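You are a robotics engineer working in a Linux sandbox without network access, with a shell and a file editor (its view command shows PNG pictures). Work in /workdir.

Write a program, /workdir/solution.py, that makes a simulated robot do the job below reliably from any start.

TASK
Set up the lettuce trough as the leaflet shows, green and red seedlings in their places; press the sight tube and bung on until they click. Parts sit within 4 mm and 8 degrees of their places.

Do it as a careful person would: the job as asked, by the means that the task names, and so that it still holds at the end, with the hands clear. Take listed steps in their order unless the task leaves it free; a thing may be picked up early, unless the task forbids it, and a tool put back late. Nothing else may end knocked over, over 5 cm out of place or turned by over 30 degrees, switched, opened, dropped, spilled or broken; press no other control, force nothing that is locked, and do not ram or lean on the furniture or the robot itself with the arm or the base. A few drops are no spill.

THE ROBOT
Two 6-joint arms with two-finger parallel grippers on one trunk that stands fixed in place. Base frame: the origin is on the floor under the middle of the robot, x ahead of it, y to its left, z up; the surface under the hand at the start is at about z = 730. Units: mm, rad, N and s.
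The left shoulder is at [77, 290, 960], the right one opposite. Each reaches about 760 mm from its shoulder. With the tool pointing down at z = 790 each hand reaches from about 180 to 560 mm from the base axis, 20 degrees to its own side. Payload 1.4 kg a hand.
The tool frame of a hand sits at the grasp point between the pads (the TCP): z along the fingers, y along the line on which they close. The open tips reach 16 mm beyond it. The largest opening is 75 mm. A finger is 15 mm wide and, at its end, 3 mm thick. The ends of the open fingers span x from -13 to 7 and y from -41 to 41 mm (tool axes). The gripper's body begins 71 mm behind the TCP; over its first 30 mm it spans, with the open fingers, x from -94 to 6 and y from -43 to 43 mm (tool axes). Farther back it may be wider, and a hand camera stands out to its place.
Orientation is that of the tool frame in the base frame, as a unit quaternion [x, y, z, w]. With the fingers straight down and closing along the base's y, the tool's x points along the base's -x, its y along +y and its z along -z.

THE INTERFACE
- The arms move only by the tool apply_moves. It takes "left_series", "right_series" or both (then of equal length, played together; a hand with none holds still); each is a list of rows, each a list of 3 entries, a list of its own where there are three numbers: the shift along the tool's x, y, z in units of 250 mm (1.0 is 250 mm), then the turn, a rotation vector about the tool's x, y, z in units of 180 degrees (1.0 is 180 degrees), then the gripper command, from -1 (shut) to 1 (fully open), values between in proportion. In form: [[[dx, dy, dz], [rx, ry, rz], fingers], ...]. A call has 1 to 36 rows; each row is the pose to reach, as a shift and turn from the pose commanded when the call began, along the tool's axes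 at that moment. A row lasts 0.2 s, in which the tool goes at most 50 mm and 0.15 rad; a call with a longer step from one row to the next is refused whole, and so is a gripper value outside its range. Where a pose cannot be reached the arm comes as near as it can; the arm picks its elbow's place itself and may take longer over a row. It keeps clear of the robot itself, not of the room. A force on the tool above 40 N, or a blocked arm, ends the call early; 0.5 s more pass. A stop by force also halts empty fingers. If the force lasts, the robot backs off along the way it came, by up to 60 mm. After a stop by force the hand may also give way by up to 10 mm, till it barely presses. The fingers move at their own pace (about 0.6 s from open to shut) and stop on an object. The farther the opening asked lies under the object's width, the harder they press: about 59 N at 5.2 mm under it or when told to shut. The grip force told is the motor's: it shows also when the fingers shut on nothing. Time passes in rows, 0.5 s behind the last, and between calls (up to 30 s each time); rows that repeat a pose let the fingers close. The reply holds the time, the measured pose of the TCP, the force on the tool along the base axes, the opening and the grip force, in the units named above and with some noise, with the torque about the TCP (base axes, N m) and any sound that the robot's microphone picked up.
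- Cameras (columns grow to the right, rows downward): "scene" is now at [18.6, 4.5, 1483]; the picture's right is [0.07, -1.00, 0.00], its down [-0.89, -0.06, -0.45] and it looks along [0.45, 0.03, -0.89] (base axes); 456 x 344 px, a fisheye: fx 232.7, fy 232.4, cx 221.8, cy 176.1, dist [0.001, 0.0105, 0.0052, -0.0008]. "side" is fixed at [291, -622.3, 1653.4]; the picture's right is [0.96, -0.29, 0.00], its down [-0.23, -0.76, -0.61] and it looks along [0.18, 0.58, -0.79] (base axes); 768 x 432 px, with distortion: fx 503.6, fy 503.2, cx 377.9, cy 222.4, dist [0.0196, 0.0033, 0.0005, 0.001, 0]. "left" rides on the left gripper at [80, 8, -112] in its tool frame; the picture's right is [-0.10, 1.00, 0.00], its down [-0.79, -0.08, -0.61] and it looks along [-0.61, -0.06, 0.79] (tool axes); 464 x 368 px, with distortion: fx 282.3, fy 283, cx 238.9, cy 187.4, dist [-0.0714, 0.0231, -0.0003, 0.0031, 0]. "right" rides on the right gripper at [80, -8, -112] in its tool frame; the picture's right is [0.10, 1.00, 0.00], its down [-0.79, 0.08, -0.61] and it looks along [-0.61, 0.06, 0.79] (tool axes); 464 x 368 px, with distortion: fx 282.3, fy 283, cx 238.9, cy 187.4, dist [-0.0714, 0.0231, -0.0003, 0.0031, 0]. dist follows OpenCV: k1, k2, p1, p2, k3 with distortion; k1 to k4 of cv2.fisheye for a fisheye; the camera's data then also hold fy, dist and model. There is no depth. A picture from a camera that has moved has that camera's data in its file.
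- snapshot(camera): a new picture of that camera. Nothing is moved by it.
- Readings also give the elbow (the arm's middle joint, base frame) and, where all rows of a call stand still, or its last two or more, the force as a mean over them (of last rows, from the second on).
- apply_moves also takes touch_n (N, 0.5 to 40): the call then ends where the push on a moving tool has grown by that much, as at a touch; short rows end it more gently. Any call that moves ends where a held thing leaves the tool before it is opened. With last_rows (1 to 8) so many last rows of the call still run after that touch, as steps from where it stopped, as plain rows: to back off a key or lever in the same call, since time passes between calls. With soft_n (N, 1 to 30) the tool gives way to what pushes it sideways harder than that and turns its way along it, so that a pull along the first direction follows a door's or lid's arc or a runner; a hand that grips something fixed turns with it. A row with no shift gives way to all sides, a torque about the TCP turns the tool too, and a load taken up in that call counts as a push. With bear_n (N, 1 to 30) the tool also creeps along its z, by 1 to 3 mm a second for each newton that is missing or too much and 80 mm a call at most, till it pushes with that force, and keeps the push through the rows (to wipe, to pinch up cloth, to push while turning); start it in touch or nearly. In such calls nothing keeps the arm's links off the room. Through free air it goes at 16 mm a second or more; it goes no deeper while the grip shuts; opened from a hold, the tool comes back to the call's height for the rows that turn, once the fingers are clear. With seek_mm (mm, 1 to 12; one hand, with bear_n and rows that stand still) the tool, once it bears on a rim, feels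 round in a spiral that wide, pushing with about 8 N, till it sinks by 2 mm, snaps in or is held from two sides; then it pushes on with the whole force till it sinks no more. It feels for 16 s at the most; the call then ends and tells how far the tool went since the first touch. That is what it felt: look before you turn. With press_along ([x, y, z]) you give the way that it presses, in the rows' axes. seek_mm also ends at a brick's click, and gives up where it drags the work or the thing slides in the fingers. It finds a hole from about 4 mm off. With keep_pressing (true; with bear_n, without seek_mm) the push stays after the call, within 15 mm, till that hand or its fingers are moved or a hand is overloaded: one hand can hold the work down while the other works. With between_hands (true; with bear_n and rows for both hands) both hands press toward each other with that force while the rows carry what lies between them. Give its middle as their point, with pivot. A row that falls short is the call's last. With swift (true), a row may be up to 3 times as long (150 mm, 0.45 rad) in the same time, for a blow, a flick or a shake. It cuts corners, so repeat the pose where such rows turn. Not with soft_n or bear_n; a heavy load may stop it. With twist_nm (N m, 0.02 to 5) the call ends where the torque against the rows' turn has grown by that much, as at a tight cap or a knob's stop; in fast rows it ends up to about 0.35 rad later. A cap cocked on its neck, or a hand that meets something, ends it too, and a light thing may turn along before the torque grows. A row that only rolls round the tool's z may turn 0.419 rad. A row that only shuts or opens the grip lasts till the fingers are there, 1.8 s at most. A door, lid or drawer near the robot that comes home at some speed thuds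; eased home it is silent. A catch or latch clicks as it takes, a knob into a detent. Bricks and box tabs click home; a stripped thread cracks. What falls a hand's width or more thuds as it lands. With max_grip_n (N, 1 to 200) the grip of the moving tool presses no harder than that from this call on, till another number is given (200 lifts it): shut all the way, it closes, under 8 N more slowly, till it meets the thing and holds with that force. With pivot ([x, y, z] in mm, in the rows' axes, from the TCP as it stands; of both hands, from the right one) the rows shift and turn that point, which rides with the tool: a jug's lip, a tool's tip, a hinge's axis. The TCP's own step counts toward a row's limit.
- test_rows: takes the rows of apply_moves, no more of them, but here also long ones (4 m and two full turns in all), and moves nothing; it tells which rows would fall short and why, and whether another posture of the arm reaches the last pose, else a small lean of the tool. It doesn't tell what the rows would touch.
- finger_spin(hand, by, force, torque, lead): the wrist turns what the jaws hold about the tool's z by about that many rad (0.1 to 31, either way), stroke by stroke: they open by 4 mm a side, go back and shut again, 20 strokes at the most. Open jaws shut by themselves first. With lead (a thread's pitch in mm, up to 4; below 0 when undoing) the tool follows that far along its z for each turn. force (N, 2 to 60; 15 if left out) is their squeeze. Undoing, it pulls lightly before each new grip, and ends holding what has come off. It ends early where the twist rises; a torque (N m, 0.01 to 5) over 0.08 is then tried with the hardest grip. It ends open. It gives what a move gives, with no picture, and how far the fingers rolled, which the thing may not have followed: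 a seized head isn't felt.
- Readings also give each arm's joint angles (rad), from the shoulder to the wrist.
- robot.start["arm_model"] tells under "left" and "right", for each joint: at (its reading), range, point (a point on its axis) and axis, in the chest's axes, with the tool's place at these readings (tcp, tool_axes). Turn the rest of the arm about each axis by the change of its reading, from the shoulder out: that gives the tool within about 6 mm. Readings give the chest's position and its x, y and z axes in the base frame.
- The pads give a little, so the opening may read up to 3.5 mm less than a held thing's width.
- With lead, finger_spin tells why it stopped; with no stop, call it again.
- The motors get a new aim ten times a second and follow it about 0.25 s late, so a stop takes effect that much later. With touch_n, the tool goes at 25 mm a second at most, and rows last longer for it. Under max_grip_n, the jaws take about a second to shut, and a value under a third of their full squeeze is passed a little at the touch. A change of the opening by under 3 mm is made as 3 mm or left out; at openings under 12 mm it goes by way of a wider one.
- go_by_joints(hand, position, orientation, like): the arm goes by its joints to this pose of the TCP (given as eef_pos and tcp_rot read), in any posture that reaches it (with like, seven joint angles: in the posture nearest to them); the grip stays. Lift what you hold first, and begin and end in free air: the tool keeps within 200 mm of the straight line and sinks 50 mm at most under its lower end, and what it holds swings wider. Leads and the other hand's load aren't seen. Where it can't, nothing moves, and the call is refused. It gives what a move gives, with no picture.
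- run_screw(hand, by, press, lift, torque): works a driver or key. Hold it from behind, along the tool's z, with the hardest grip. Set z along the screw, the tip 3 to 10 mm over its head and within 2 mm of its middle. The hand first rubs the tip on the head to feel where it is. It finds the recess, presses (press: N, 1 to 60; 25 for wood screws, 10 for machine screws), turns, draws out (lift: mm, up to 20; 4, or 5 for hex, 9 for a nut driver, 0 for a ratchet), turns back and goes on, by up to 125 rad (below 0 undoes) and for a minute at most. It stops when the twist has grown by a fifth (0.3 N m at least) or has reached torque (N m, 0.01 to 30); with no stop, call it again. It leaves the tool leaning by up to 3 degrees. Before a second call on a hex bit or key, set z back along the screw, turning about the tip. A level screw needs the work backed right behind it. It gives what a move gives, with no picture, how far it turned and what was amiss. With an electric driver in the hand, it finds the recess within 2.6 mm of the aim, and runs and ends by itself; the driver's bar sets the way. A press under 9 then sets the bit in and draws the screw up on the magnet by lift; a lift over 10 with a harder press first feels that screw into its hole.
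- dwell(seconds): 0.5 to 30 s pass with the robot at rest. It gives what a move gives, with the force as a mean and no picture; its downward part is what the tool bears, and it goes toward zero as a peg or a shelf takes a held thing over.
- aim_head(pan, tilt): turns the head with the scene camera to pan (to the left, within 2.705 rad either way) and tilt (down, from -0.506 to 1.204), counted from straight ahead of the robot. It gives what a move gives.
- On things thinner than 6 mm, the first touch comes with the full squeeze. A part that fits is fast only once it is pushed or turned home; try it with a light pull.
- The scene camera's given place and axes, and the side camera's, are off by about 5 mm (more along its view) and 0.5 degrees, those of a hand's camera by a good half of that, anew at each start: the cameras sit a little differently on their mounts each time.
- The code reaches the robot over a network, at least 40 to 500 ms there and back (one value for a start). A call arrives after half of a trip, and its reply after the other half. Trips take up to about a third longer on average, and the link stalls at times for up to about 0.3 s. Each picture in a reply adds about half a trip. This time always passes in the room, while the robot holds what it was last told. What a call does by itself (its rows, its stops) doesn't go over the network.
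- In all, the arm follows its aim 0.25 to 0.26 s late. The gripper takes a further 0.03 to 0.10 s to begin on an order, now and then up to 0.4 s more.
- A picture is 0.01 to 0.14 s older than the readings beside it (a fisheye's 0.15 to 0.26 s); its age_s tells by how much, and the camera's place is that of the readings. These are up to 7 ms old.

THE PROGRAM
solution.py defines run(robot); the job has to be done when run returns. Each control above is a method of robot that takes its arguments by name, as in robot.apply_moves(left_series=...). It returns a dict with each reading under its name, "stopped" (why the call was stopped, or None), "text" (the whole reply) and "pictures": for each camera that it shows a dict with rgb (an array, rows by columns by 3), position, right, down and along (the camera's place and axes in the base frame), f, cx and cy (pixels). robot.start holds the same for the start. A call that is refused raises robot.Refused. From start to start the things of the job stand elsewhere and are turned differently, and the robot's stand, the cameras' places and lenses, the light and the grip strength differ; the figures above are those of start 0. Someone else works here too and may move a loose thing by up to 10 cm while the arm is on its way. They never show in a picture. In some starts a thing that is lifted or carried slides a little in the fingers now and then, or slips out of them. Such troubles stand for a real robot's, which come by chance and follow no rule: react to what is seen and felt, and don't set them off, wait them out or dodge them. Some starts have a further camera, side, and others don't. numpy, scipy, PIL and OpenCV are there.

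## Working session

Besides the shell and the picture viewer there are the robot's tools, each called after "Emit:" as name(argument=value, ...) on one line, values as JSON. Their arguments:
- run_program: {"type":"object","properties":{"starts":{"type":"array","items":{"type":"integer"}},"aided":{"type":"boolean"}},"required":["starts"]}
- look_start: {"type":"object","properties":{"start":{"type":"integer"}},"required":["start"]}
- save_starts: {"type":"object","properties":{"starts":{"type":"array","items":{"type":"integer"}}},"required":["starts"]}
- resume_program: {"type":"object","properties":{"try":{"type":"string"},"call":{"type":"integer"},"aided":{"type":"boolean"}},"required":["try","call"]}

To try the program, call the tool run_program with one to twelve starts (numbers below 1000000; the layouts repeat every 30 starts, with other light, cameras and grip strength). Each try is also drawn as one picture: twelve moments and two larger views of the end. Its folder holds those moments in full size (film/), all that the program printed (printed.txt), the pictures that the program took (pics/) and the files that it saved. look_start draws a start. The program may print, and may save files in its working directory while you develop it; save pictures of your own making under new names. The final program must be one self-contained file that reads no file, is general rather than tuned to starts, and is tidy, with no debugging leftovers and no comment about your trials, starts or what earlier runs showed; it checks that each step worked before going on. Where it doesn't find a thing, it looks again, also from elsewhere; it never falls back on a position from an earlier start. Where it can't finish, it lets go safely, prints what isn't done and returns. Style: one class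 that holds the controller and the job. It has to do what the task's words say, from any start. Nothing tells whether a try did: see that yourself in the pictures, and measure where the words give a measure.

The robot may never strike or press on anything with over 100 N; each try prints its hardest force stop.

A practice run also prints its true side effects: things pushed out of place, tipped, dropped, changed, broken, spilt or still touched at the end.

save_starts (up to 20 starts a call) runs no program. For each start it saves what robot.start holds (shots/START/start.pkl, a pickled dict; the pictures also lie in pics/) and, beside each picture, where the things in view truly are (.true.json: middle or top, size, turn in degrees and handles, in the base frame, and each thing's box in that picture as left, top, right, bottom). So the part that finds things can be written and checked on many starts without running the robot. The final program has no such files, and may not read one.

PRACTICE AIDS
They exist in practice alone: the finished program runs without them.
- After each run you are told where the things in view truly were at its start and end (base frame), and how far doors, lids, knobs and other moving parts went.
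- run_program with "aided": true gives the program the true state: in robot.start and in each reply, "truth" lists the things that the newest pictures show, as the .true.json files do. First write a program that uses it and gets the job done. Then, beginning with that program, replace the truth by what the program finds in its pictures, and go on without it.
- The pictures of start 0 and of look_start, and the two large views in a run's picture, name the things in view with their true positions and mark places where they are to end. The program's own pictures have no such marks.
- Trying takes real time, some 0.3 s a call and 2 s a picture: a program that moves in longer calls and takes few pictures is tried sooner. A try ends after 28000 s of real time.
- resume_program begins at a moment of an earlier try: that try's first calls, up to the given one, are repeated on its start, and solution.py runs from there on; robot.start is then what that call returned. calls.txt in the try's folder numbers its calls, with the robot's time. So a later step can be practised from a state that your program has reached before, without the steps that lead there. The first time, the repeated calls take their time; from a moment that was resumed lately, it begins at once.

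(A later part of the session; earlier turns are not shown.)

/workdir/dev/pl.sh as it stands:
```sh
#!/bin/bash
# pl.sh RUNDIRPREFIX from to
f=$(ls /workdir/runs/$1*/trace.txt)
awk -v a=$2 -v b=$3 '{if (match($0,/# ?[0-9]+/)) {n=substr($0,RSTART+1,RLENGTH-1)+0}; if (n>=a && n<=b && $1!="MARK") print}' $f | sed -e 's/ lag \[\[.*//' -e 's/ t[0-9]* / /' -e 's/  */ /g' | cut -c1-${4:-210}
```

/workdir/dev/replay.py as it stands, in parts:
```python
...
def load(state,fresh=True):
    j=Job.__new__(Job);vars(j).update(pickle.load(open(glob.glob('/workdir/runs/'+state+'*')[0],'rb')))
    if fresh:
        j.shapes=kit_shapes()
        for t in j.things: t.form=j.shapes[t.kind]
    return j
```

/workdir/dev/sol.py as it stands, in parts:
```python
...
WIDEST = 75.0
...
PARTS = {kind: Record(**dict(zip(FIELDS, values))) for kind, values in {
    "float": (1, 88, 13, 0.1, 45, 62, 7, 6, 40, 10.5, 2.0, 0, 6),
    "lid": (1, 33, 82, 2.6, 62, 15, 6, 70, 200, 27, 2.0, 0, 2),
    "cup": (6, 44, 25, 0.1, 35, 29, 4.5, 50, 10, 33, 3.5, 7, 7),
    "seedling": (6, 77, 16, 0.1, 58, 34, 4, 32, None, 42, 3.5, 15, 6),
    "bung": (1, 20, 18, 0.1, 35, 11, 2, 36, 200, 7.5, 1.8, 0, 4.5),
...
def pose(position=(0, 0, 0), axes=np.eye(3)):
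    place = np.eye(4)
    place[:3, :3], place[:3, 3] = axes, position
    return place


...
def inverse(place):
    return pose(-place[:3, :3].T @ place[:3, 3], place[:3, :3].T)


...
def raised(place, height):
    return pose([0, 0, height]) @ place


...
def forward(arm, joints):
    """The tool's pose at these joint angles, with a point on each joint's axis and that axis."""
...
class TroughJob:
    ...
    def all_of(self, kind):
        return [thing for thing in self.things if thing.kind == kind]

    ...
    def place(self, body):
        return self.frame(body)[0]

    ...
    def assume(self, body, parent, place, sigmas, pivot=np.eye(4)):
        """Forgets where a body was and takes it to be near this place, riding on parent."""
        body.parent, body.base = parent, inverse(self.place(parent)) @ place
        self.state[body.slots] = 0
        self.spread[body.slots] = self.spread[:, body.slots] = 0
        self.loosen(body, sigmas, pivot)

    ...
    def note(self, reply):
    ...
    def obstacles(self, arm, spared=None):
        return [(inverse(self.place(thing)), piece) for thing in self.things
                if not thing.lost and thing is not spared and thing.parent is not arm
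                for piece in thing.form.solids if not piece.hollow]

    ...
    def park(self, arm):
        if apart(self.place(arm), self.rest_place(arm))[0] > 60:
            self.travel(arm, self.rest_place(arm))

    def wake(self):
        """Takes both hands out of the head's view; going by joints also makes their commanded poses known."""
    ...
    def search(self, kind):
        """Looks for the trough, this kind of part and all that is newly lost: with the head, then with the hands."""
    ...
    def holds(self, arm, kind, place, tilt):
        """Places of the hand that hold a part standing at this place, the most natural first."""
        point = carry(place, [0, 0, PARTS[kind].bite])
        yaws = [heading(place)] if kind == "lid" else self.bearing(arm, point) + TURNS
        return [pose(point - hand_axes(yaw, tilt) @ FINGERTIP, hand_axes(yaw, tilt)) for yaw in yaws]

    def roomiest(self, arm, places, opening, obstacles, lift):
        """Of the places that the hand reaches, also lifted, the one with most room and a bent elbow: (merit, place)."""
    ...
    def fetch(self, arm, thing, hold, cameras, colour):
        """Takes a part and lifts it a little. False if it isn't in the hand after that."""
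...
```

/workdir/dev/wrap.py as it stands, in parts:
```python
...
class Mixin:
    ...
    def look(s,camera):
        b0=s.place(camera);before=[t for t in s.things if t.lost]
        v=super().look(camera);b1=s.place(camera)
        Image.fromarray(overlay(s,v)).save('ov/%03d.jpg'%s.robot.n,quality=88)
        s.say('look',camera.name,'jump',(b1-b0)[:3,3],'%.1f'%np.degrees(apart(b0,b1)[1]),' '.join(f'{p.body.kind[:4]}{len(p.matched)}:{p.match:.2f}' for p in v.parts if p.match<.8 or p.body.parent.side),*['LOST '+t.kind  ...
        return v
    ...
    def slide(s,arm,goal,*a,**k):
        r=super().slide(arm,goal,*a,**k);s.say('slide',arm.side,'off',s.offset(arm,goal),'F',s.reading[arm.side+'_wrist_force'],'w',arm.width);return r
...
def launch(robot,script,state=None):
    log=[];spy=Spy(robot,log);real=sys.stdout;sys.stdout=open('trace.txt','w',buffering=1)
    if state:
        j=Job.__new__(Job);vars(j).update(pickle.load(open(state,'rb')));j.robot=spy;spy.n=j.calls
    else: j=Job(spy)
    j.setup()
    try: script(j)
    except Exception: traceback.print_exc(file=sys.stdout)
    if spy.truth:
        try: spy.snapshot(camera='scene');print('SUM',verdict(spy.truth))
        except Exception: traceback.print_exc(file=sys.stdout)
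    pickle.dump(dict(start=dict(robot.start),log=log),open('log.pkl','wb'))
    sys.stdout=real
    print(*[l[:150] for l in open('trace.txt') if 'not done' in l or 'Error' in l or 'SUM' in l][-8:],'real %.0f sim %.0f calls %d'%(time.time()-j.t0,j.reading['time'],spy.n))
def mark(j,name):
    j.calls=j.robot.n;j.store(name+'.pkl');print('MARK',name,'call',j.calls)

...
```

Emit:
run_program(starts=[9,12,4,7,8,10,11,14,15,16,17,18], aided=true)

```text
start 9: the program ran to its end; ended at 653 s after 292 calls; force stops 0; side effects: none; picture: runs/041_start9/film.png
truly, at the start (base frame, mm): lettuce trough middle [484.0, 30.0, 773.0], turned -90.0 degrees; level float middle [643.0, -204.0, 783.0], turned -90.0 degrees; trough lid middle [658.0, 31.0, 755.0], turned -90.0 degrees; net cup middle [459.0, 265.0, 761.0], turned -90.0 degrees; green lettuce seedling middle [463.0, -280.0, 777.0], turned -90.0 degrees; net cup middle [458.0, 340.0, 761.0], turned -90.0 degrees; red lettuce seedling middle [463.0, -205.0, 777.0], turned -40.0 degrees; net cup middle [458.0, 415.0, 761.0], turned -90.0 degrees; green lettuce seedling middle [543.0, -279.0, 777.0], turned 10.0 degrees; net cup middle [539.0, 265.0, 761.0], turned -90.0 degrees; red lettuce seedling middle [464.0, -355.0, 777.0], turned 60.0 degrees; net cup middle [538.0, 340.0, 761.0], turned -90.0 degrees; green lettuce seedling middle [544.0, -354.0, 777.0], turned 110.0 degrees; net cup middle [538.0, 415.0, 761.0], turned -90.0 degrees; red lettuce seedling middle [543.0, -204.0, 777.0], turned 160.0 degrees; sight tube middle [643.0, -279.0, 762.0], turned -90.0 degrees
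truly, at the end (base frame, mm): lettuce trough middle [484.0, 30.0, 773.0], turned -90.0 degrees; level float middle [515.0, -88.0, 787.0], turned -75.0 degrees; trough lid middle [483.0, 29.0, 816.0], turned -90.0 degrees; net cup middle [529.0, -19.0, 798.0], turned -65.0 degrees; green lettuce seedling middle [526.0, 58.0, 818.0], turned -55.0 degrees; net cup middle [527.0, 59.0, 798.0], turned -135.0 degrees; red lettuce seedling middle [526.0, 136.0, 818.0], turned -10.0 degrees; net cup middle [439.0, -19.0, 798.0], turned -147.0 degrees; green lettuce seedling middle [440.0, 136.0, 818.0], turned 57.0 degrees; net cup middle [526.0, 137.0, 798.0], turned -70.0 degrees; red lettuce seedling middle [440.0, 58.0, 818.0], turned 111.0 degrees; net cup middle [440.0, 59.0, 798.0], turned -139.0 degrees; green lettuce seedling middle [439.0, -20.0, 818.0], turned 153.0 degrees; net cup middle [439.0, 138.0, 798.0], turned -127.0 degrees; red lettuce seedling middle [529.0, -18.0, 818.0], turned 180.0 degrees; sight tube middle [514.0, -89.0, 834.0], turned -67.0 degrees
SUM lid 1.4/0 float1 2.2/0 cup6 2.0/0 red3 2.2/0 green3 1.4/0 tube1 1.0/0
 real 754 sim 652 calls 292

start 12: the program ran to its end; ended at 620 s after 305 calls; force stops 0; side effects: none; picture: runs/041_start12/film.png
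truly, at the start (base frame, mm): lettuce trough middle [484.0, 43.0, 773.0], turned -90.0 degrees; level float middle [642.0, -191.0, 783.0], turned -90.0 degrees; trough lid middle [658.0, 44.0, 755.0], turned -90.0 degrees; net cup middle [459.0, 278.0, 761.0], turned -90.0 degrees; green lettuce seedling middle [463.0, -267.0, 777.0], turned -90.0 degrees; net cup middle [459.0, 353.0, 761.0], turned -90.0 degrees; red lettuce seedling middle [462.0, -192.0, 777.0], turned -40.0 degrees; net cup middle [458.0, 428.0, 761.0], turned -90.0 degrees; green lettuce seedling middle [543.0, -267.0, 777.0], turned 10.0 degrees; net cup middle [539.0, 278.0, 761.0], turned -90.0 degrees; red lettuce seedling middle [463.0, -342.0, 777.0], turned 60.0 degrees; net cup middle [539.0, 353.0, 761.0], turned -90.0 degrees; green lettuce seedling middle [543.0, -342.0, 777.0], turned 110.0 degrees; net cup middle [538.0, 428.0, 761.0], turned -90.0 degrees; red lettuce seedling middle [542.0, -192.0, 777.0], turned 160.0 degrees; sight tube middle [643.0, -266.0, 762.0], turned -90.0 degrees
truly, at the end (base frame, mm): lettuce trough middle [484.0, 43.0, 773.0], turned -90.0 degrees; level float middle [514.0, -76.0, 787.0], turned -75.0 degrees; trough lid middle [484.0, 42.0, 816.0], turned -90.0 degrees; net cup middle [529.0, -6.0, 798.0], turned -143.0 degrees; green lettuce seedling middle [527.0, 73.0, 818.0], turned -58.0 degrees; net cup middle [528.0, 74.0, 798.0], turned -148.0 degrees; red lettuce seedling middle [527.0, 149.0, 818.0], turned -12.0 degrees; net cup middle [441.0, -5.0, 798.0], turned -146.0 degrees; green lettuce seedling middle [440.0, 151.0, 818.0], turned 56.0 degrees; net cup middle [527.0, 150.0, 798.0], turned -67.0 degrees; red lettuce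 seedling middle [530.0, -5.0, 818.0], turned 98.0 degrees; net cup middle [440.0, 73.0, 798.0], turned -137.0 degrees; green lettuce seedling middle [441.0, -5.0, 818.0], turned 152.0 degrees; net cup middle [439.0, 150.0, 798.0], turned -125.0 degrees; red lettuce seedling middle [440.0, 71.0, 818.0], turned -169.0 degrees; sight tube middle [515.0, -76.0, 834.0], turned -67.0 degrees
SUM lid 1.0/0 float1 0.0/0 cup6 2.0/0 red3 2.2/0 green3 1.4/0 tube1 1.0/0
 real 711 sim 620 calls 305

start 4: the program ran to its end; ended at 566 s after 282 calls; force stops 0; side effects: none; picture: runs/041_start4/film.png
truly, at the start (base frame, mm): lettuce trough middle [474.0, 34.0, 773.0], turned -91.0 degrees; level float middle [629.0, -203.0, 783.0], turned -91.0 degrees; trough lid middle [648.0, 32.0, 755.0], turned -91.0 degrees; net cup middle [454.0, 269.0, 761.0], turned -91.0 degrees; green lettuce seedling middle [448.0, -276.0, 777.0], turned -91.0 degrees; net cup middle [455.0, 344.0, 761.0], turned -91.0 degrees; red lettuce seedling middle [449.0, -201.0, 777.0], turned -41.0 degrees; net cup middle [456.0, 419.0, 761.0], turned -91.0 degrees; green lettuce seedling middle [528.0, -277.0, 777.0], turned 9.0 degrees; net cup middle [534.0, 268.0, 761.0], turned -91.0 degrees; red lettuce seedling middle [447.0, -351.0, 777.0], turned 59.0 degrees; net cup middle [535.0, 343.0, 761.0], turned -91.0 degrees; green lettuce seedling middle [527.0, -352.0, 777.0], turned 109.0 degrees; net cup middle [536.0, 418.0, 761.0], turned -91.0 degrees; red lettuce seedling middle [529.0, -202.0, 777.0], turned 159.0 degrees; sight tube middle [628.0, -278.0, 762.0], turned -91.0 degrees
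truly, at the end (base frame, mm): lettuce trough middle [474.0, 34.0, 773.0], turned -91.0 degrees; level float middle [501.0, -84.0, 787.0], turned -74.0 degrees; trough lid middle [473.0, 35.0, 816.0], turned -91.0 degrees; net cup middle [516.0, -14.0, 798.0], turned -144.0 degrees; green lettuce seedling middle [517.0, 63.0, 818.0], turned -59.0 degrees; net cup middle [517.0, 65.0, 798.0], turned -148.0 degrees; red lettuce seedling middle [517.0, 141.0, 818.0], turned -11.0 degrees; net cup middle [428.0, -11.0, 798.0], turned -149.0 degrees; green lettuce seedling middle [430.0, 143.0, 818.0], turned 60.0 degrees; net cup middle [517.0, 143.0, 798.0], turned -141.0 degrees; red lettuce seedling middle [430.0, 65.0, 818.0], turned 113.0 degrees; net cup middle [429.0, 67.0, 798.0], turned -164.0 degrees; green lettuce seedling middle [428.0, -12.0, 818.0], turned 154.0 degrees; net cup middle [429.0, 144.0, 798.0], turned -128.0 degrees; red lettuce seedling middle [517.0, -13.0, 818.0], turned 180.0 degrees; sight tube middle [502.0, -83.0, 834.0], turned -66.0 degrees
SUM lid 1.4/0 float1 0.5/0 cup6 2.0/0 red3 2.2/0 green3 1.3/0 tube1 1.2/0
 real 652 sim 565 calls 282

start 7: the program ran to its end; ended at 604 s after 292 calls; force stops 0; side effects: none; picture: runs/041_start7/film.png
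truly, at the start (base frame, mm): lettuce trough middle [488.0, 30.0, 773.0], turned -90.0 degrees; level float middle [645.0, -205.0, 783.0], turned -90.0 degrees; trough lid middle [662.0, 30.0, 755.0], turned -90.0 degrees; net cup middle [465.0, 265.0, 761.0], turned -90.0 degrees; green lettuce seedling middle [465.0, -280.0, 777.0], turned -90.0 degrees; net cup middle [465.0, 340.0, 761.0], turned -90.0 degrees; red lettuce seedling middle [465.0, -205.0, 777.0], turned -40.0 degrees; net cup middle [465.0, 415.0, 761.0], turned -90.0 degrees; green lettuce seedling middle [545.0, -280.0, 777.0], turned 10.0 degrees; net cup middle [545.0, 265.0, 761.0], turned -90.0 degrees; red lettuce seedling middle [465.0, -355.0, 777.0], turned 60.0 degrees; net cup middle [545.0, 340.0, 761.0], turned -90.0 degrees; green lettuce seedling middle [545.0, -355.0, 777.0], turned 110.0 degrees; net cup middle [545.0, 415.0, 761.0], turned -90.0 degrees; red lettuce seedling middle [545.0, -205.0, 777.0], turned 160.0 degrees; sight tube middle [645.0, -280.0, 762.0], turned -90.0 degrees
truly, at the end (base frame, mm): lettuce trough middle [487.0, 30.0, 773.0], turned -90.0 degrees; level float middle [519.0, -88.0, 787.0], turned -75.0 degrees; trough lid middle [487.0, 31.0, 816.0], turned -90.0 degrees; net cup middle [531.0, -17.0, 798.0], turned -143.0 degrees; green lettuce seedling middle [529.0, 62.0, 818.0], turned -57.0 degrees; net cup middle [531.0, 62.0, 798.0], turned -146.0 degrees; red lettuce seedling middle [530.0, 138.0, 818.0], turned -11.0 degrees; net cup middle [443.0, -16.0, 798.0], turned -145.0 degrees; green lettuce seedling middle [442.0, 138.0, 818.0], turned 56.0 degrees; net cup middle [530.0, 139.0, 798.0], turned -117.0 degrees; red lettuce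 seedling middle [443.0, 62.0, 818.0], turned 110.0 degrees; net cup middle [442.0, 62.0, 798.0], turned -119.0 degrees; green lettuce seedling middle [442.0, -15.0, 818.0], turned 150.0 degrees; net cup middle [442.0, 139.0, 798.0], turned -127.0 degrees; red lettuce seedling middle [530.0, -15.0, 818.0], turned 179.0 degrees; sight tube middle [517.0, -87.0, 834.0], turned -68.0 degrees
SUM lid 1.0/0 float1 2.2/0 cup6 1.4/0 red3 2.2/0 green3 2.2/0 tube1 0.0/0
 real 699 sim 604 calls 292

start 8: the program ran to its end; ended at 560 s after 287 calls; force stops 0; side effects: none; picture: runs/041_start8/film.png
truly, at the start (base frame, mm): lettuce trough middle [488.0, 30.0, 773.0], turned -90.0 degrees; level float middle [645.0, -205.0, 783.0], turned -90.0 degrees; trough lid middle [662.0, 30.0, 755.0], turned -90.0 degrees; net cup middle [465.0, 265.0, 761.0], turned -90.0 degrees; green lettuce seedling middle [465.0, -280.0, 777.0], turned -90.0 degrees; net cup middle [465.0, 340.0, 761.0], turned -90.0 degrees; red lettuce seedling middle [465.0, -205.0, 777.0], turned -40.0 degrees; net cup middle [465.0, 415.0, 761.0], turned -90.0 degrees; green lettuce seedling middle [545.0, -280.0, 777.0], turned 10.0 degrees; net cup middle [545.0, 265.0, 761.0], turned -90.0 degrees; red lettuce seedling middle [465.0, -355.0, 777.0], turned 60.0 degrees; net cup middle [545.0, 340.0, 761.0], turned -90.0 degrees; green lettuce seedling middle [545.0, -355.0, 777.0], turned 110.0 degrees; net cup middle [545.0, 415.0, 761.0], turned -90.0 degrees; red lettuce seedling middle [545.0, -205.0, 777.0], turned 160.0 degrees; sight tube middle [645.0, -280.0, 762.0], turned -90.0 degrees
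truly, at the end (base frame, mm): lettuce trough middle [487.0, 30.0, 773.0], turned -90.0 degrees; level float middle [517.0, -89.0, 787.0], turned -76.0 degrees; trough lid middle [486.0, 31.0, 816.0], turned -90.0 degrees; net cup middle [531.0, -18.0, 798.0], turned -140.0 degrees; green lettuce seedling middle [529.0, 60.0, 818.0], turned -55.0 degrees; net cup middle [530.0, 61.0, 798.0], turned -146.0 degrees; red lettuce seedling middle [530.0, 138.0, 818.0], turned -11.0 degrees; net cup middle [443.0, -16.0, 798.0], turned -144.0 degrees; green lettuce seedling middle [442.0, 137.0, 818.0], turned 57.0 degrees; net cup middle [531.0, 139.0, 798.0], turned -69.0 degrees; red lettuce seedling middle [444.0, 62.0, 818.0], turned 106.0 degrees; net cup middle [442.0, 62.0, 798.0], turned -139.0 degrees; green lettuce seedling middle [444.0, -17.0, 818.0], turned 152.0 degrees; net cup middle [442.0, 138.0, 798.0], turned -125.0 degrees; red lettuce seedling middle [531.0, -17.0, 818.0], turned 179.0 degrees; sight tube middle [516.0, -87.0, 834.0], turned -68.0 degrees
SUM lid 1.4/0 float1 2.2/0 cup6 1.4/0 red3 2.2/0 green3 2.0/0 tube1 0.0/0
 real 691 sim 560 calls 287

start 10: the program ran to its end; ended at 563 s after 300 calls; force stops 0; side effects: none; picture: runs/041_start10/film.png
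truly, at the start (base frame, mm): lettuce trough middle [473.0, 32.0, 773.0], turned -90.0 degrees; level float middle [631.0, -203.0, 783.0], turned -90.0 degrees; trough lid middle [647.0, 32.0, 755.0], turned -90.0 degrees; net cup middle [450.0, 267.0, 761.0], turned -90.0 degrees; green lettuce seedling middle [451.0, -278.0, 777.0], turned -90.0 degrees; net cup middle [450.0, 342.0, 761.0], turned -90.0 degrees; red lettuce seedling middle [451.0, -203.0, 777.0], turned -40.0 degrees; net cup middle [450.0, 417.0, 761.0], turned -90.0 degrees; green lettuce seedling middle [531.0, -278.0, 777.0], turned 10.0 degrees; net cup middle [530.0, 267.0, 761.0], turned -90.0 degrees; red lettuce seedling middle [451.0, -353.0, 777.0], turned 60.0 degrees; net cup middle [530.0, 342.0, 761.0], turned -90.0 degrees; green lettuce seedling middle [531.0, -353.0, 777.0], turned 110.0 degrees; net cup middle [530.0, 417.0, 761.0], turned -90.0 degrees; red lettuce seedling middle [531.0, -203.0, 777.0], turned 160.0 degrees; sight tube middle [631.0, -278.0, 762.0], turned -90.0 degrees
truly, at the end (base frame, mm): lettuce trough middle [473.0, 32.0, 773.0], turned -90.0 degrees; level float middle [504.0, -85.0, 787.0], turned -74.0 degrees; trough lid middle [472.0, 33.0, 816.0], turned -90.0 degrees; net cup middle [517.0, -14.0, 798.0], turned -142.0 degrees; green lettuce seedling middle [515.0, 63.0, 818.0], turned -56.0 degrees; net cup middle [515.0, 64.0, 798.0], turned -134.0 degrees; red lettuce seedling middle [515.0, 140.0, 818.0], turned -10.0 degrees; net cup middle [429.0, -14.0, 798.0], turned -146.0 degrees; green lettuce seedling middle [427.0, 143.0, 818.0], turned 57.0 degrees; net cup middle [515.0, 142.0, 798.0], turned -117.0 degrees; red lettuce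 seedling middle [429.0, 65.0, 818.0], turned 111.0 degrees; net cup middle [427.0, 65.0, 798.0], turned -140.0 degrees; green lettuce seedling middle [427.0, -15.0, 818.0], turned 153.0 degrees; net cup middle [427.0, 142.0, 798.0], turned -128.0 degrees; red lettuce seedling middle [518.0, -13.0, 818.0], turned 180.0 degrees; sight tube middle [502.0, -85.0, 834.0], turned -67.0 degrees
SUM lid 1.4/0 float1 2.0/0 cup6 2.2/0 red3 2.8/0 green3 2.2/0 tube1 0.0/0
 real 695 sim 562 calls 300

start 11: the program ran to its end; ended at 725 s after 369 calls; force stops 0; side effects: none; picture: runs/041_start11/film.png
truly, at the start (base frame, mm): lettuce trough middle [476.0, 36.0, 773.0], turned -92.0 degrees; level float middle [627.0, -204.0, 783.0], turned -92.0 degrees; trough lid middle [650.0, 31.0, 755.0], turned -92.0 degrees; net cup middle [460.0, 271.0, 761.0], turned -92.0 degrees; green lettuce seedling middle [445.0, -274.0, 777.0], turned -92.0 degrees; net cup middle [462.0, 346.0, 761.0], turned -92.0 degrees; red lettuce seedling middle [447.0, -199.0, 777.0], turned -42.0 degrees; net cup middle [464.0, 421.0, 761.0], turned -92.0 degrees; green lettuce seedling middle [525.0, -276.0, 777.0], turned 8.0 degrees; net cup middle [540.0, 269.0, 761.0], turned -92.0 degrees; red lettuce seedling middle [443.0, -349.0, 777.0], turned 58.0 degrees; net cup middle [542.0, 344.0, 761.0], turned -92.0 degrees; green lettuce seedling middle [523.0, -351.0, 777.0], turned 108.0 degrees; net cup middle [544.0, 419.0, 761.0], turned -92.0 degrees; red lettuce seedling middle [527.0, -201.0, 777.0], turned 158.0 degrees; sight tube middle [625.0, -279.0, 762.0], turned -92.0 degrees
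truly, at the end (base frame, mm): lettuce trough middle [474.0, 36.0, 773.0], turned -91.0 degrees; level float middle [502.0, -82.0, 787.0], turned -75.0 degrees; trough lid middle [473.0, 37.0, 816.0], turned -91.0 degrees; net cup middle [516.0, -12.0, 798.0], turned -143.0 degrees; green lettuce seedling middle [502.0, -272.0, 755.0], turned -89.0 degrees; net cup middle [517.0, 66.0, 798.0], turned -149.0 degrees; red lettuce seedling middle [518.0, 143.0, 818.0], turned -14.0 degrees; net cup middle [428.0, -9.0, 798.0], turned -148.0 degrees; green lettuce seedling middle [517.0, 64.0, 818.0], turned 42.0 degrees; net cup middle [519.0, 144.0, 798.0], turned -138.0 degrees; red lettuce seedling middle [428.0, 66.0, 818.0], turned 110.0 degrees; net cup middle [430.0, 67.0, 798.0], turned -152.0 degrees; green lettuce seedling middle [429.0, -10.0, 818.0], turned 152.0 degrees; net cup middle [431.0, 147.0, 798.0], turned -129.0 degrees; red lettuce seedling middle [527.0, -201.0, 777.0], turned 158.0 degrees; sight tube middle [501.0, -82.0, 834.0], turned -80.0 degrees
not done: seedling
 not done: seedling
 SUM lid 1.4/0 float1 1.2/0 cup6 1.3/0 red3 193.9/0 green3 279.2/86 tube1 0.5/0
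 real 872 sim 725 calls 369

start 14: the program ran to its end; ended at 578 s after 285 calls; force stops 0; side effects: none; picture: runs/041_start14/film.png
truly, at the start (base frame, mm): lettuce trough middle [480.0, 37.0, 773.0], turned -91.0 degrees; level float middle [632.0, -201.0, 783.0], turned -91.0 degrees; trough lid middle [654.0, 34.0, 755.0], turned -91.0 degrees; net cup middle [461.0, 272.0, 761.0], turned -91.0 degrees; green lettuce seedling middle [451.0, -273.0, 777.0], turned -91.0 degrees; net cup middle [463.0, 347.0, 761.0], turned -91.0 degrees; red lettuce seedling middle [453.0, -198.0, 777.0], turned -41.0 degrees; net cup middle [464.0, 422.0, 761.0], turned -91.0 degrees; green lettuce seedling middle [531.0, -274.0, 777.0], turned 9.0 degrees; net cup middle [541.0, 271.0, 761.0], turned -91.0 degrees; red lettuce seedling middle [450.0, -348.0, 777.0], turned 59.0 degrees; net cup middle [543.0, 346.0, 761.0], turned -91.0 degrees; green lettuce seedling middle [530.0, -349.0, 777.0], turned 109.0 degrees; net cup middle [544.0, 421.0, 761.0], turned -91.0 degrees; red lettuce seedling middle [533.0, -199.0, 777.0], turned 159.0 degrees; sight tube middle [631.0, -276.0, 762.0], turned -91.0 degrees
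truly, at the end (base frame, mm): lettuce trough middle [479.0, 37.0, 773.0], turned -91.0 degrees; level float middle [507.0, -81.0, 787.0], turned -75.0 degrees; trough lid middle [479.0, 38.0, 816.0], turned -91.0 degrees; net cup middle [522.0, -11.0, 798.0], turned -144.0 degrees; green lettuce seedling middle [523.0, 65.0, 818.0], turned -70.0 degrees; net cup middle [524.0, 66.0, 798.0], turned -146.0 degrees; red lettuce seedling middle [525.0, 143.0, 818.0], turned -14.0 degrees; net cup middle [434.0, -9.0, 798.0], turned -146.0 degrees; green lettuce seedling middle [437.0, 145.0, 818.0], turned 55.0 degrees; net cup middle [525.0, 145.0, 798.0], turned -142.0 degrees; red lettuce seedling middle [523.0, -12.0, 818.0], turned 97.0 degrees; net cup middle [435.0, 68.0, 798.0], turned -151.0 degrees; green lettuce seedling middle [433.0, -10.0, 818.0], turned 152.0 degrees; net cup middle [437.0, 146.0, 798.0], turned -127.0 degrees; red lettuce seedling middle [436.0, 66.0, 818.0], turned -170.0 degrees; sight tube middle [507.0, -81.0, 834.0], turned -68.0 degrees
SUM lid 1.0/0 float1 0.5/0 cup6 1.3/0 red3 2.8/0 green3 2.3/0 tube1 0.5/0
 real 667 sim 578 calls 285

start 15: the program ran to its end; ended at 809 s after 412 calls; force stops 0; side effects: none; picture: runs/041_start15/film.png
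truly, at the start (base frame, mm): lettuce trough middle [482.0, 33.0, 773.0], turned -91.0 degrees; level float middle [637.0, -204.0, 783.0], turned -91.0 degrees; trough lid middle [656.0, 31.0, 755.0], turned -91.0 degrees; net cup middle [462.0, 268.0, 761.0], turned -91.0 degrees; green lettuce seedling middle [456.0, -277.0, 777.0], turned -91.0 degrees; net cup middle [463.0, 343.0, 761.0], turned -91.0 degrees; red lettuce seedling middle [457.0, -202.0, 777.0], turned -41.0 degrees; net cup middle [464.0, 418.0, 761.0], turned -91.0 degrees; green lettuce seedling middle [536.0, -278.0, 777.0], turned 9.0 degrees; net cup middle [542.0, 267.0, 761.0], turned -91.0 degrees; red lettuce seedling middle [455.0, -352.0, 777.0], turned 59.0 degrees; net cup middle [543.0, 342.0, 761.0], turned -91.0 degrees; green lettuce seedling middle [535.0, -353.0, 777.0], turned 109.0 degrees; net cup middle [544.0, 417.0, 761.0], turned -91.0 degrees; red lettuce seedling middle [537.0, -203.0, 777.0], turned 159.0 degrees; sight tube middle [636.0, -279.0, 762.0], turned -91.0 degrees
truly, at the end (base frame, mm): lettuce trough middle [482.0, 33.0, 773.0], turned -91.0 degrees; level float middle [511.0, -85.0, 787.0], turned -76.0 degrees; trough lid middle [481.0, 34.0, 816.0], turned -91.0 degrees; net cup middle [524.0, -13.0, 798.0], turned -143.0 degrees; green lettuce seedling middle [518.0, -242.0, 754.0], turned -82.0 degrees; net cup middle [525.0, 63.0, 798.0], turned -135.0 degrees; red lettuce seedling middle [526.0, 144.0, 818.0], turned -12.0 degrees; net cup middle [437.0, -12.0, 798.0], turned -145.0 degrees; green lettuce seedling middle [525.0, 62.0, 818.0], turned 67.0 degrees; net cup middle [526.0, 143.0, 798.0], turned -109.0 degrees; red lettuce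 seedling middle [524.0, -14.0, 818.0], turned 98.0 degrees; net cup middle [437.0, 65.0, 798.0], turned -149.0 degrees; green lettuce seedling middle [437.0, -12.0, 818.0], turned 149.0 degrees; net cup middle [437.0, 142.0, 798.0], turned -127.0 degrees; red lettuce seedling middle [537.0, -202.0, 777.0], turned 159.0 degrees; sight tube middle [510.0, -84.0, 834.0], turned -68.0 degrees
not done: seedling
 not done: seedling
 SUM lid 1.4/0 float1 2.1/0 cup6 2.0/0 red3 192.1/0 green3 251.3/86 tube1 1.2/0
 real 912 sim 809 calls 412

start 16: the program ran to its end; ended at 707 s after 329 calls; force stops 0; side effects: none; picture: runs/041_start16/film.png
truly, at the start (base frame, mm): lettuce trough middle [488.0, 30.0, 773.0], turned -90.0 degrees; level float middle [645.0, -205.0, 783.0], turned -90.0 degrees; trough lid middle [662.0, 30.0, 755.0], turned -90.0 degrees; net cup middle [465.0, 265.0, 761.0], turned -90.0 degrees; green lettuce seedling middle [465.0, -280.0, 777.0], turned -90.0 degrees; net cup middle [465.0, 340.0, 761.0], turned -90.0 degrees; red lettuce seedling middle [465.0, -205.0, 777.0], turned -40.0 degrees; net cup middle [465.0, 415.0, 761.0], turned -90.0 degrees; green lettuce seedling middle [545.0, -280.0, 777.0], turned 10.0 degrees; net cup middle [545.0, 265.0, 761.0], turned -90.0 degrees; red lettuce seedling middle [465.0, -355.0, 777.0], turned 60.0 degrees; net cup middle [545.0, 340.0, 761.0], turned -90.0 degrees; green lettuce seedling middle [545.0, -355.0, 777.0], turned 110.0 degrees; net cup middle [545.0, 415.0, 761.0], turned -90.0 degrees; red lettuce seedling middle [545.0, -205.0, 777.0], turned 160.0 degrees; sight tube middle [645.0, -280.0, 762.0], turned -90.0 degrees
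truly, at the end (base frame, mm): lettuce trough middle [488.0, 30.0, 773.0], turned -90.0 degrees; level float middle [519.0, -88.0, 787.0], turned -100.0 degrees; trough lid middle [488.0, 30.0, 816.0], turned -90.0 degrees; net cup middle [532.0, -19.0, 798.0], turned -136.0 degrees; green lettuce seedling middle [531.0, 60.0, 818.0], turned -57.0 degrees; net cup middle [533.0, 59.0, 798.0], turned -135.0 degrees; red lettuce seedling middle [532.0, 136.0, 818.0], turned -11.0 degrees; net cup middle [444.0, -18.0, 798.0], turned -146.0 degrees; green lettuce seedling middle [445.0, 136.0, 818.0], turned 57.0 degrees; net cup middle [533.0, 137.0, 798.0], turned -69.0 degrees; red lettuce seedling middle [445.0, 59.0, 818.0], turned 110.0 degrees; net cup middle [445.0, 60.0, 798.0], turned -139.0 degrees; green lettuce seedling middle [442.0, -19.0, 818.0], turned 151.0 degrees; net cup middle [445.0, 138.0, 798.0], turned -130.0 degrees; red lettuce seedling middle [532.0, -18.0, 818.0], turned 178.0 degrees; sight tube middle [517.0, -89.0, 834.0], turned -67.0 degrees
SUM lid 0.0/0 float1 1.0/0 cup6 1.4/0 red3 2.0/0 green3 2.2/0 tube1 1.4/0
 real 872 sim 706 calls 329

start 17: the program ran to its end; ended at 641 s after 328 calls; force stops 0; side effects: none; picture: runs/041_start17/film.png
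truly, at the start (base frame, mm): lettuce trough middle [488.0, 30.0, 773.0], turned -90.0 degrees; level float middle [645.0, -205.0, 783.0], turned -90.0 degrees; trough lid middle [662.0, 30.0, 755.0], turned -90.0 degrees; net cup middle [465.0, 265.0, 761.0], turned -90.0 degrees; green lettuce seedling middle [465.0, -280.0, 777.0], turned -90.0 degrees; net cup middle [465.0, 340.0, 761.0], turned -90.0 degrees; red lettuce seedling middle [465.0, -205.0, 777.0], turned -40.0 degrees; net cup middle [465.0, 415.0, 761.0], turned -90.0 degrees; green lettuce seedling middle [545.0, -280.0, 777.0], turned 10.0 degrees; net cup middle [545.0, 265.0, 761.0], turned -90.0 degrees; red lettuce seedling middle [465.0, -355.0, 777.0], turned 60.0 degrees; net cup middle [545.0, 340.0, 761.0], turned -90.0 degrees; green lettuce seedling middle [545.0, -355.0, 777.0], turned 110.0 degrees; net cup middle [545.0, 415.0, 761.0], turned -90.0 degrees; red lettuce seedling middle [545.0, -205.0, 777.0], turned 160.0 degrees; sight tube middle [645.0, -280.0, 762.0], turned -90.0 degrees
truly, at the end (base frame, mm): lettuce trough middle [486.0, 29.0, 773.0], turned -90.0 degrees; level float middle [514.0, -89.0, 787.0], turned -75.0 degrees; trough lid middle [485.0, 30.0, 816.0], turned -91.0 degrees; net cup middle [529.0, -19.0, 798.0], turned -131.0 degrees; green lettuce seedling middle [528.0, 59.0, 818.0], turned -57.0 degrees; net cup middle [529.0, 58.0, 798.0], turned -134.0 degrees; red lettuce seedling middle [529.0, 136.0, 818.0], turned -12.0 degrees; net cup middle [440.0, -18.0, 798.0], turned -144.0 degrees; green lettuce seedling middle [443.0, 139.0, 818.0], turned 55.0 degrees; net cup middle [529.0, 137.0, 798.0], turned -141.0 degrees; red lettuce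 seedling middle [531.0, -19.0, 818.0], turned 97.0 degrees; net cup middle [441.0, 61.0, 798.0], turned -138.0 degrees; green lettuce seedling middle [442.0, -18.0, 818.0], turned 151.0 degrees; net cup middle [441.0, 139.0, 798.0], turned -126.0 degrees; red lettuce seedling middle [442.0, 60.0, 818.0], turned -169.0 degrees; sight tube middle [514.0, -88.0, 834.0], turned -68.0 degrees
SUM lid 1.4/0 float1 0.7/0 cup6 1.6/0 red3 2.5/0 green3 1.5/0 tube1 0.3/0
 real 803 sim 641 calls 328

start 18: the program ran to its end; ended at 626 s after 351 calls; force stops 0; side effects: none; picture: runs/041_start18/film.png
truly, at the start (base frame, mm): lettuce trough middle [488.0, 30.0, 773.0], turned -90.0 degrees; level float middle [645.0, -205.0, 783.0], turned -90.0 degrees; trough lid middle [662.0, 30.0, 755.0], turned -90.0 degrees; net cup middle [465.0, 265.0, 761.0], turned -90.0 degrees; green lettuce seedling middle [465.0, -280.0, 777.0], turned -90.0 degrees; net cup middle [465.0, 340.0, 761.0], turned -90.0 degrees; red lettuce seedling middle [465.0, -205.0, 777.0], turned -40.0 degrees; net cup middle [465.0, 415.0, 761.0], turned -90.0 degrees; green lettuce seedling middle [545.0, -280.0, 777.0], turned 10.0 degrees; net cup middle [545.0, 265.0, 761.0], turned -90.0 degrees; red lettuce seedling middle [465.0, -355.0, 777.0], turned 60.0 degrees; net cup middle [545.0, 340.0, 761.0], turned -90.0 degrees; green lettuce seedling middle [545.0, -355.0, 777.0], turned 110.0 degrees; net cup middle [545.0, 415.0, 761.0], turned -90.0 degrees; red lettuce seedling middle [545.0, -205.0, 777.0], turned 160.0 degrees; sight tube middle [645.0, -280.0, 762.0], turned -90.0 degrees
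truly, at the end (base frame, mm): lettuce trough middle [487.0, 30.0, 773.0], turned -90.0 degrees; level float middle [517.0, -88.0, 787.0], turned -75.0 degrees; trough lid middle [486.0, 30.0, 816.0], turned -90.0 degrees; net cup middle [531.0, -19.0, 798.0], turned -131.0 degrees; green lettuce seedling middle [528.0, 60.0, 818.0], turned -56.0 degrees; net cup middle [529.0, 61.0, 798.0], turned -134.0 degrees; red lettuce seedling middle [528.0, 138.0, 818.0], turned -11.0 degrees; net cup middle [443.0, -18.0, 798.0], turned -145.0 degrees; green lettuce seedling middle [442.0, 137.0, 818.0], turned 56.0 degrees; net cup middle [529.0, 137.0, 798.0], turned -121.0 degrees; red lettuce seedling middle [442.0, 60.0, 818.0], turned 109.0 degrees; net cup middle [442.0, 62.0, 798.0], turned -139.0 degrees; green lettuce seedling middle [441.0, -18.0, 818.0], turned 151.0 degrees; net cup middle [443.0, 138.0, 798.0], turned -126.0 degrees; red lettuce seedling middle [530.0, -19.0, 818.0], turned 179.0 degrees; sight tube middle [516.0, -88.0, 834.0], turned -68.0 degrees
SUM lid 1.0/0 float1 1.0/0 cup6 2.0/0 red3 2.0/0 green3 2.0/0 tube1 0.0/0
 real 841 sim 626 calls 351
```

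```bash
cd /workdir/dev; for s in 11 15; do echo "== $s"; grep -E "STEP (8|9|1[0-5])|FAIL|LOST|TEXT|leaves|adopt seed" ../runs/041_start$s/trace.txt | sed -e 's/ t[0-9]* / /' -e 's/  */ /g' | cut -c1-150 | tail -n +7 | head -42; done
```

```text
== 11
#158 ==== STEP 8 seedling red [ 44. 108. -21.]
#178 leaves {'red': 0.41, 'green': 0.0}
#178 ==== STEP 9 seedling green [ 44. 30. -21.]
 # 187 TEXT ['heard: thud', 'stopped in row 9 (right hand): the held thing left the tool; the commanded pose is now the measured one']
#188 look right jump [0.6 0.2 0. ] 0.4 seed32:0.09 seed23:0.61 LOST seedling 
#188 ==== END 9 FAILED
#190 adopt seedling [ 477. -263. 738.] True
#190 ==== STEP 9 seedling green [ 44. 30. -21.]
#205 leaves {'red': 0.0, 'green': 0.62}
#205 ==== STEP 10 seedling green [-44. 108. -21.]
#209 ==== END 10 FAILED
#211 adopt seedling [ 531. -345. 738.] True
#211 ==== STEP 10 seedling green [-44. 108. -21.]
#215 ==== END 10 FAILED
#217 adopt seedling [ 527. -343. 738.] True
#217 ==== STEP 10 seedling green [-44. 108. -21.]
#221 ==== END 10 FAILED
#223 adopt seedling [ 539. -349. 738.] True
#223 ==== STEP 10 seedling green [-44. 108. -21.]
#227 ==== END 10 FAILED
#229 adopt seedling [ 539. -349. 738.1] True
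#229 ==== STEP 10 seedling green [-44. 108. -21.]
#233 ==== END 10 FAILED
#235 adopt seedling [ 539. -349. 738.] True
#235 ==== STEP 11 seedling red [ 44. -48. -21.]
#243 ==== END 11 FAILED
#243 ==== STEP 11 seedling red [ 44. -48. -21.]
#251 ==== END 11 FAILED
#251 ==== STEP 11 seedling red [ 44. -48. -21.]
#259 ==== END 11 FAILED
#259 ==== STEP 11 seedling red [ 44. -48. -21.]
#267 ==== END 11 FAILED
#267 ==== STEP 11 seedling red [ 44. -48. -21.]
#275 ==== END 11 FAILED
#275 ==== STEP 12 seedling red [-44. 30. -21.]
#279 ==== END 12 FAILED
#279 ==== STEP 12 seedling red [-44. 30. -21.]
#296 leaves {'red': 0.68, 'green': 0.0}
#296 ==== STEP 13 seedling green [-44. -48. -21.]
#298 adopt seedling [ 487. -269. 737.9] False
#298 ==== END 13 FAILED
#300 adopt seedling [ 493. -263. 737.9] True
== 15
#105 look left jump [ 1.5 -1.3 -0.1] 0.3 cup64:0.06 trou17:0.35 fing38:0.95 fing64:1.00 LOST cup 
#105 ==== END 4 FAILED
 # 129 TEXT ['heard: thud', 'stopped in row 10 (left hand): the held thing left the tool; the commanded pose is now the measured one']
#130 look left jump [-0.1 0.4 0.4] 0.2 cup40:0.15 LOST cup 
#130 ==== END 5 FAILED
#174 ==== STEP 8 seedling red [ 44. 108. -21.]
 # 181 TEXT ['stopped in row 2 (right hand): the held thing left the tool; the commanded pose is now the measured one']
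#192 leaves {'red': 0.6, 'green': 0.0}
#192 ==== STEP 9 seedling green [ 44. 30. -21.]
 # 201 TEXT ['stopped in row 5 (right hand): the held thing left the tool; the commanded pose is now the measured one']
#202 look right jump [ 0.2 0.1 -0.5] 0.2 seed28:0.18 LOST seedling 
#202 ==== END 9 FAILED
#204 adopt seedling [ 513. -239. 740.1] False
#204 adopt seedling [ 501. -245. 740.1] True
#204 ==== STEP 9 seedling green [ 44. 30. -21.]
#219 leaves {'red': 0.01, 'green': 0.69}
#219 ==== STEP 10 seedling green [-44. 108. -21.]
#223 ==== END 10 FAILED
#225 adopt seedling [ 547. -351. 740.3] True
#225 ==== STEP 10 seedling green [-44. 108. -21.]
#229 ==== END 10 FAILED
#231 adopt seedling [ 547. -351. 740.5] True
#231 ==== STEP 10 seedling green [-44. 108. -21.]
#235 ==== END 10 FAILED
#237 adopt seedling [ 547. -351. 740.6] True
#237 ==== STEP 10 seedling green [-44. 108. -21.]
#241 ==== END 10 FAILED
#243 adopt seedling [ 547. -351. 740.6] True
#243 ==== STEP 10 seedling green [-44. 108. -21.]
#247 ==== END 10 FAILED
#249 adopt seedling [ 549. -351. 740.7] True
#249 ==== STEP 11 seedling red [ 44. -48. -21.]
#251 adopt seedling [ 513. -247. 740.8] False
#251 ==== END 11 FAILED
#253 adopt seedling [ 517. -237. 740.8] False
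#253 adopt seedling [ 501. -245. 740.8] False
#253 adopt seedling [ 579. -207. 740.8] False
#257 adopt seedling [ 505. -247. 740.8] False
#257 adopt seedling [ 501. -249. 740.8] False
#261 adopt seedling [ 505. -247. 740.8] False
#261 adopt seedling [ 493. -247. 740.8] False
#265 adopt seedling [ 501. -249. 740.9] False
```

```bash
cd /workdir/dev; ./pl.sh 041_start11 179 190 170; ./pl.sh 041_start15 123 133 170;  ./pl.sh 041_start15 193 204 170; cat > /tmp/t6.py <<'E'
import pickle,glob,numpy as np
for f in sorted(glob.glob('/workdir/runs/04*/log.pkl')):
    L=pickle.load(open(f,'rb'))['log']
    for n,(name,kw,r) in enumerate(L,1):
        if name=='apply_moves' and ('thud' in r['text'] or r['stopped'] and 'left the tool' in r['text']):
            side='left' if 'left_series' in kw else 'right';rows=kw[side+'_series']
            if len(rows)>2:
                p=[l[2] for l in L[:n-1] if l[0]=='apply_moves'][-1]
                print(f[14:25],n,side,'rows',len(rows),r['text'].split('stopped in ')[-1][:7],'thud' in r['text'],'w %.1f f %.1f -> w %.1f f %.1f'%(p[side+'_gripper_width'],p[side+'_grasp_force'],r[side+'_gripper_width'],r[side+'_grasp_force']),p[side+'_eef_pos'],r[side+'_eef_pos'])
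E
python3 /tmp/t6.py
```

```text
#179 travel right [ 453. -270.3 846.1] off [-0.8 1.3 -2.7] w 55.8
#180 look right jump [ 0.1 -0. 0.2] 0.3 | seedling true [ -23.6 -310.5 38. ] tilt 0 err [0.1 0.9 0.5] lean 0.0
#181 settle right off [-1.9 0. -2.9] ang 0.6
#182 look right jump [ 0.8 0.3 -0.4] 0.1 mat24:0.35 | seedling true [ -23.6 -310.5 38. ] tilt 0 err [0.1 0.9 0.5] lean 0.0
#183 fingers (32.8,) w 32.8 f 0.2
#184 fingers (30.299999999999997,) w 30.6 f 4.1
#185 slide right off [1.3 0.6 2.1] F [-0.6, -0.8, 0.4] w 30.6
#186 look right jump [ 0.7 -0.3 -0.3] 0.1 mat21:0.71 seed25:0.92 | seedling true [ -22.6 -309.4 71. ] tilt 0 err [ 1.4 0.8 -1.4] lean 1.2
 # 187 TEXT ['heard: thud', 'stopped in row 9 (right hand): the held thing left the tool; the commanded pose is now the measured one']
#187 travel right [524.1 66.5 879.8] off [-250.6 -208.8 34.5] w 29.8
#188 look right jump [0.6 0.2 0. ] 0.4 seed32:0.09 seed23:0.61 LOST seedling 
#188 ==== END 9 FAILED
#189 travel right [ 260. -450. 978.5] off [-1.6 0.7 -2.3] w 29.8
#190 look scene jump [ 1.5 -1.1 1. ] 0.1 tube7:0.43 
#190 adopt seedling [ 477. -263. 738.] True
#190 ==== STEP 9 seedling green [ 44. 30. -21.]
#190 PLAN seedling [ 536.1 -271.7 738.1] yaw 3 tilt 35 room 18 real 441
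#123 look left jump [ 0.6 -0.3 -1.2] 0.2 fing63:1.00 fing54:1.00 | cup true [-24.7 384.6 22. ] tilt 0 err [2.1 0.2 0.5] lean 0.0
#124 settle left off [-2.2 -2.3 0.1] ang 0.3
#125 look left jump [ 0.8 -0.3 -0.2] 0.1 fing63:1.00 fing47:1.00 | cup true [-24.7 384.6 22. ] tilt 0 err [2.1 0.2 0.5] lean 0.0
#126 fingers (0, 10) w 47.0 f 10.2
#127 slide left off [-0.2 0.7 -0.3] F [-1.7, -1.0, -0.6] w 47.0
#128 look left jump [ 0.9 -0.4 0.2] 0.1 cup41:0.95 | cup true [-24.7 381.6 52. ] tilt 0 err [3. 0.4 0.2] lean 1.1
 # 129 TEXT ['heard: thud', 'stopped in row 10 (left hand): the held thing left the tool; the commanded pose is now the measured one']
#129 travel left [446.7 -8.3 868.8] off [-226.7 325.4 48.6] w 27.2
#130 look left jump [-0.1 0.4 0.4] 0.2 cup40:0.15 LOST cup 
#130 ==== END 5 FAILED
#131 travel left [260. 450. 980.5] off [-0.2 -1.7 3. ] w 0.6
#132 look scene jump [ 0.1 -0. 0.3] 0.0 trou37:0.78 tube7:0.43 
#132 adopt cup [487. 425. 740.7] True
#132 ==== STEP 5 cup None [-44. -48. -23.]
#132 PLAN cup [485.5 420.1 740.7] yaw 16 tilt 23 room 35 real 308
#133 travel left [485.1 420. 820.8] off [-2.3 -0.5 -3.4] w 74.6
#193 travel right [ 463.5 -273.9 847.8] off [-2. 0.8 -3.8] w 55.7
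#194 look right jump [1.1 1.6 0.1] 0.5 | seedling true [ -20.6 -310.4 38. ] tilt 0 err [-1.7 -0.3 0.5] lean 0.0
#195 settle right off [-1.5 0.6 -0.4] ang 0.5
#196 look right jump [ 0.6 -0.1 0.1] 0.1 | seedling true [ -20.6 -310.4 38. ] tilt 0 err [-1.7 -0.2 0.5] lean 0.0
#197 fingers (32.8,) w 32.6 f 0.1
#198 fingers (30.1,) w 30.4 f 4.3
#199 slide right off [1.9 0.3 2.1] F [0.6, -1.2, -0.7] w 30.4
#200 look right jump [ 0.5 -0.2 -0.3] 0.3 seed27:0.96 seed22:0.77 | seedling true [ -18.6 -309.4 71. ] tilt 1 err [-0.8 -0.6 -0.9] lean 1.7
 # 201 TEXT ['stopped in row 5 (right hand): the held thing left the tool; the commanded pose is now the measured one']
#201 travel right [533.3 64.4 884.5] off [-256.5 -228.7 38.2] w 29.8
#202 look right jump [ 0.2 0.1 -0.5] 0.2 seed28:0.18 LOST seedling 
#202 ==== END 9 FAILED
#203 travel right [ 260. -450. 980.1] off [-1.5 2.4 -1.6] w 29.8
#204 look scene jump [ 0.4 -0.2 0.3] 0.0 tube7:0.43 
#204 adopt seedling [ 513. -239. 740.1] False
#204 adopt seedling [ 501. -245. 740.1] True
#204 ==== STEP 9 seedling green [ 44. 30. -21.]
#204 PLAN seedling [ 546.9 -274.5 740.2] yaw -21 tilt 35 room 14 real 462
040_start13 214 right rows 21 row 5 ( False w 30.8 f 3.6 -> w 30.8 f 3.3 [533.1, -188.4, 827.0] [531.9, -188.2, 903.2]
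040_start5/ 229 right rows 28 row 17  False w 30.5 f 3.6 -> w 30.5 f 3.3 [460.1, -354.5, 817.9] [438.9, -63.3, 887.1]
040_start6/ 208 right rows 30 row 16  False w 30.1 f 4.2 -> w 30.1 f 3.5 [534.7, -275.4, 807.8] [482.2, -60.4, 897.0]
041_start11 187 right rows 28 row 9 ( True w 30.6 f 4.0 -> w 29.8 f 0.0 [441.6, -274.0, 815.0] [445.8, -257.1, 912.1]
041_start12 115 left rows 31 row 9 ( True w 47.2 f 6.9 -> w 33.9 f 0.3 [455.5, 425.1, 813.7] [460.2, 411.6, 915.3]
041_start15 129 left rows 31 row 10  True w 47.0 f 9.1 -> w 27.2 f 0.0 [463.8, 418.2, 819.0] [462.8, 384.7, 920.6]
041_start15 201 right rows 28 row 5 ( False w 30.4 f 4.2 -> w 29.8 f 0.0 [454.9, -274.1, 831.4] [459.5, -273.5, 932.4]
```

```bash
cd /workdir/dev; cat > x_drop.py <<'E'
from wrap import *
def script(j):
    j.wake();j.search('float');rng=np.random.default_rng(int(abs(j.reading['left_wrist_force'][0]*1e3+j.state[5]*1e6))%100000)
    out=[]
    for kind in ('bung','tube','cup','seedling','float','cup','seedling'):
        loose=[t for t in j.all_of(kind) if not t.lost];rng.shuffle(loose)
        seat=[s for s in j.seats if s.kind==kind][0]
        for thing in loose:
            arm=j.left if j.place(thing)[1,3]>-100 else j.right
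            part=PARTS[kind];hold=None
            for tilt in np.radians([30,36,42]):
                m,h=j.roomiest(arm,j.holds(arm,kind,j.place(thing),tilt),part.width+24,j.obstacles(arm,thing),part.hover)
                if m>3 and hold is None: hold=inverse(j.place(thing))@h
            if hold is not None: break
        else: continue
        if not j.fetch(arm,thing,hold,[arm.camera],None): continue
        j.slide(arm,raised(j.place(arm),rng.uniform(50,105)),20)
        start=arm.command;way=np.array([rng.uniform(12,30),-arm.sign*rng.uniform(0,14),-rng.uniform(0,15)])
        if j.place(arm)[0,3]>600: way[0]=rng.uniform(-15,8)
        rows=[]
        for k in range(1,4):
            st=inverse(start)@pose(way*k)@start
            rows.append([(st[:3,3]/250).tolist(),[0,0,0],2*arm.opening/WIDEST-1 if k<2 else 1])
        j.note(j.robot.apply_moves(**{arm.side+'_series':rows}))
        arm.command=pose(way*3)@start
        if j.reading['stopped']:
            for a in (j.left,j.right): a.command=forward(a,a.joints)[0]
        before=j.place(thing);arm.opening=WIDEST;arm.held=None;j.assume(thing,j.table,before,[0]*6);thing.lost=True
        j.robot.dwell(seconds=2);j.park(arm);j.look(j.head)
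        T=[t for t in j.robot.truth if kind in t['name']]
        print('DROP',kind,j.robot.n,before[:3,3],[(t['centre'],t['tilt'],t['yaw']) for t in sorted(T,key=lambda t:np.linalg.norm(t['centre'][:2]-before[:2,3])-1000*(t['tilt']>5))[:2] if t['tilt']>5 or len(T)==1] or 'upright?')
        mark(j,'d_%s_%03d'%(kind,j.robot.n))
E
cat > ../solution.py <<'E'
import sys
sys.path.insert(0,'/workdir/dev')
from wrap import *
import x_drop
def run(robot): launch(robot,x_drop.script)
E
sed -i "s/        try: spy.snapshot(camera='scene');print('SUM',verdict(spy.truth))/        try: spy.snapshot(camera='scene');print('SUM',verdict(spy.truth))/" wrap.py
```

```text
(no output)
```

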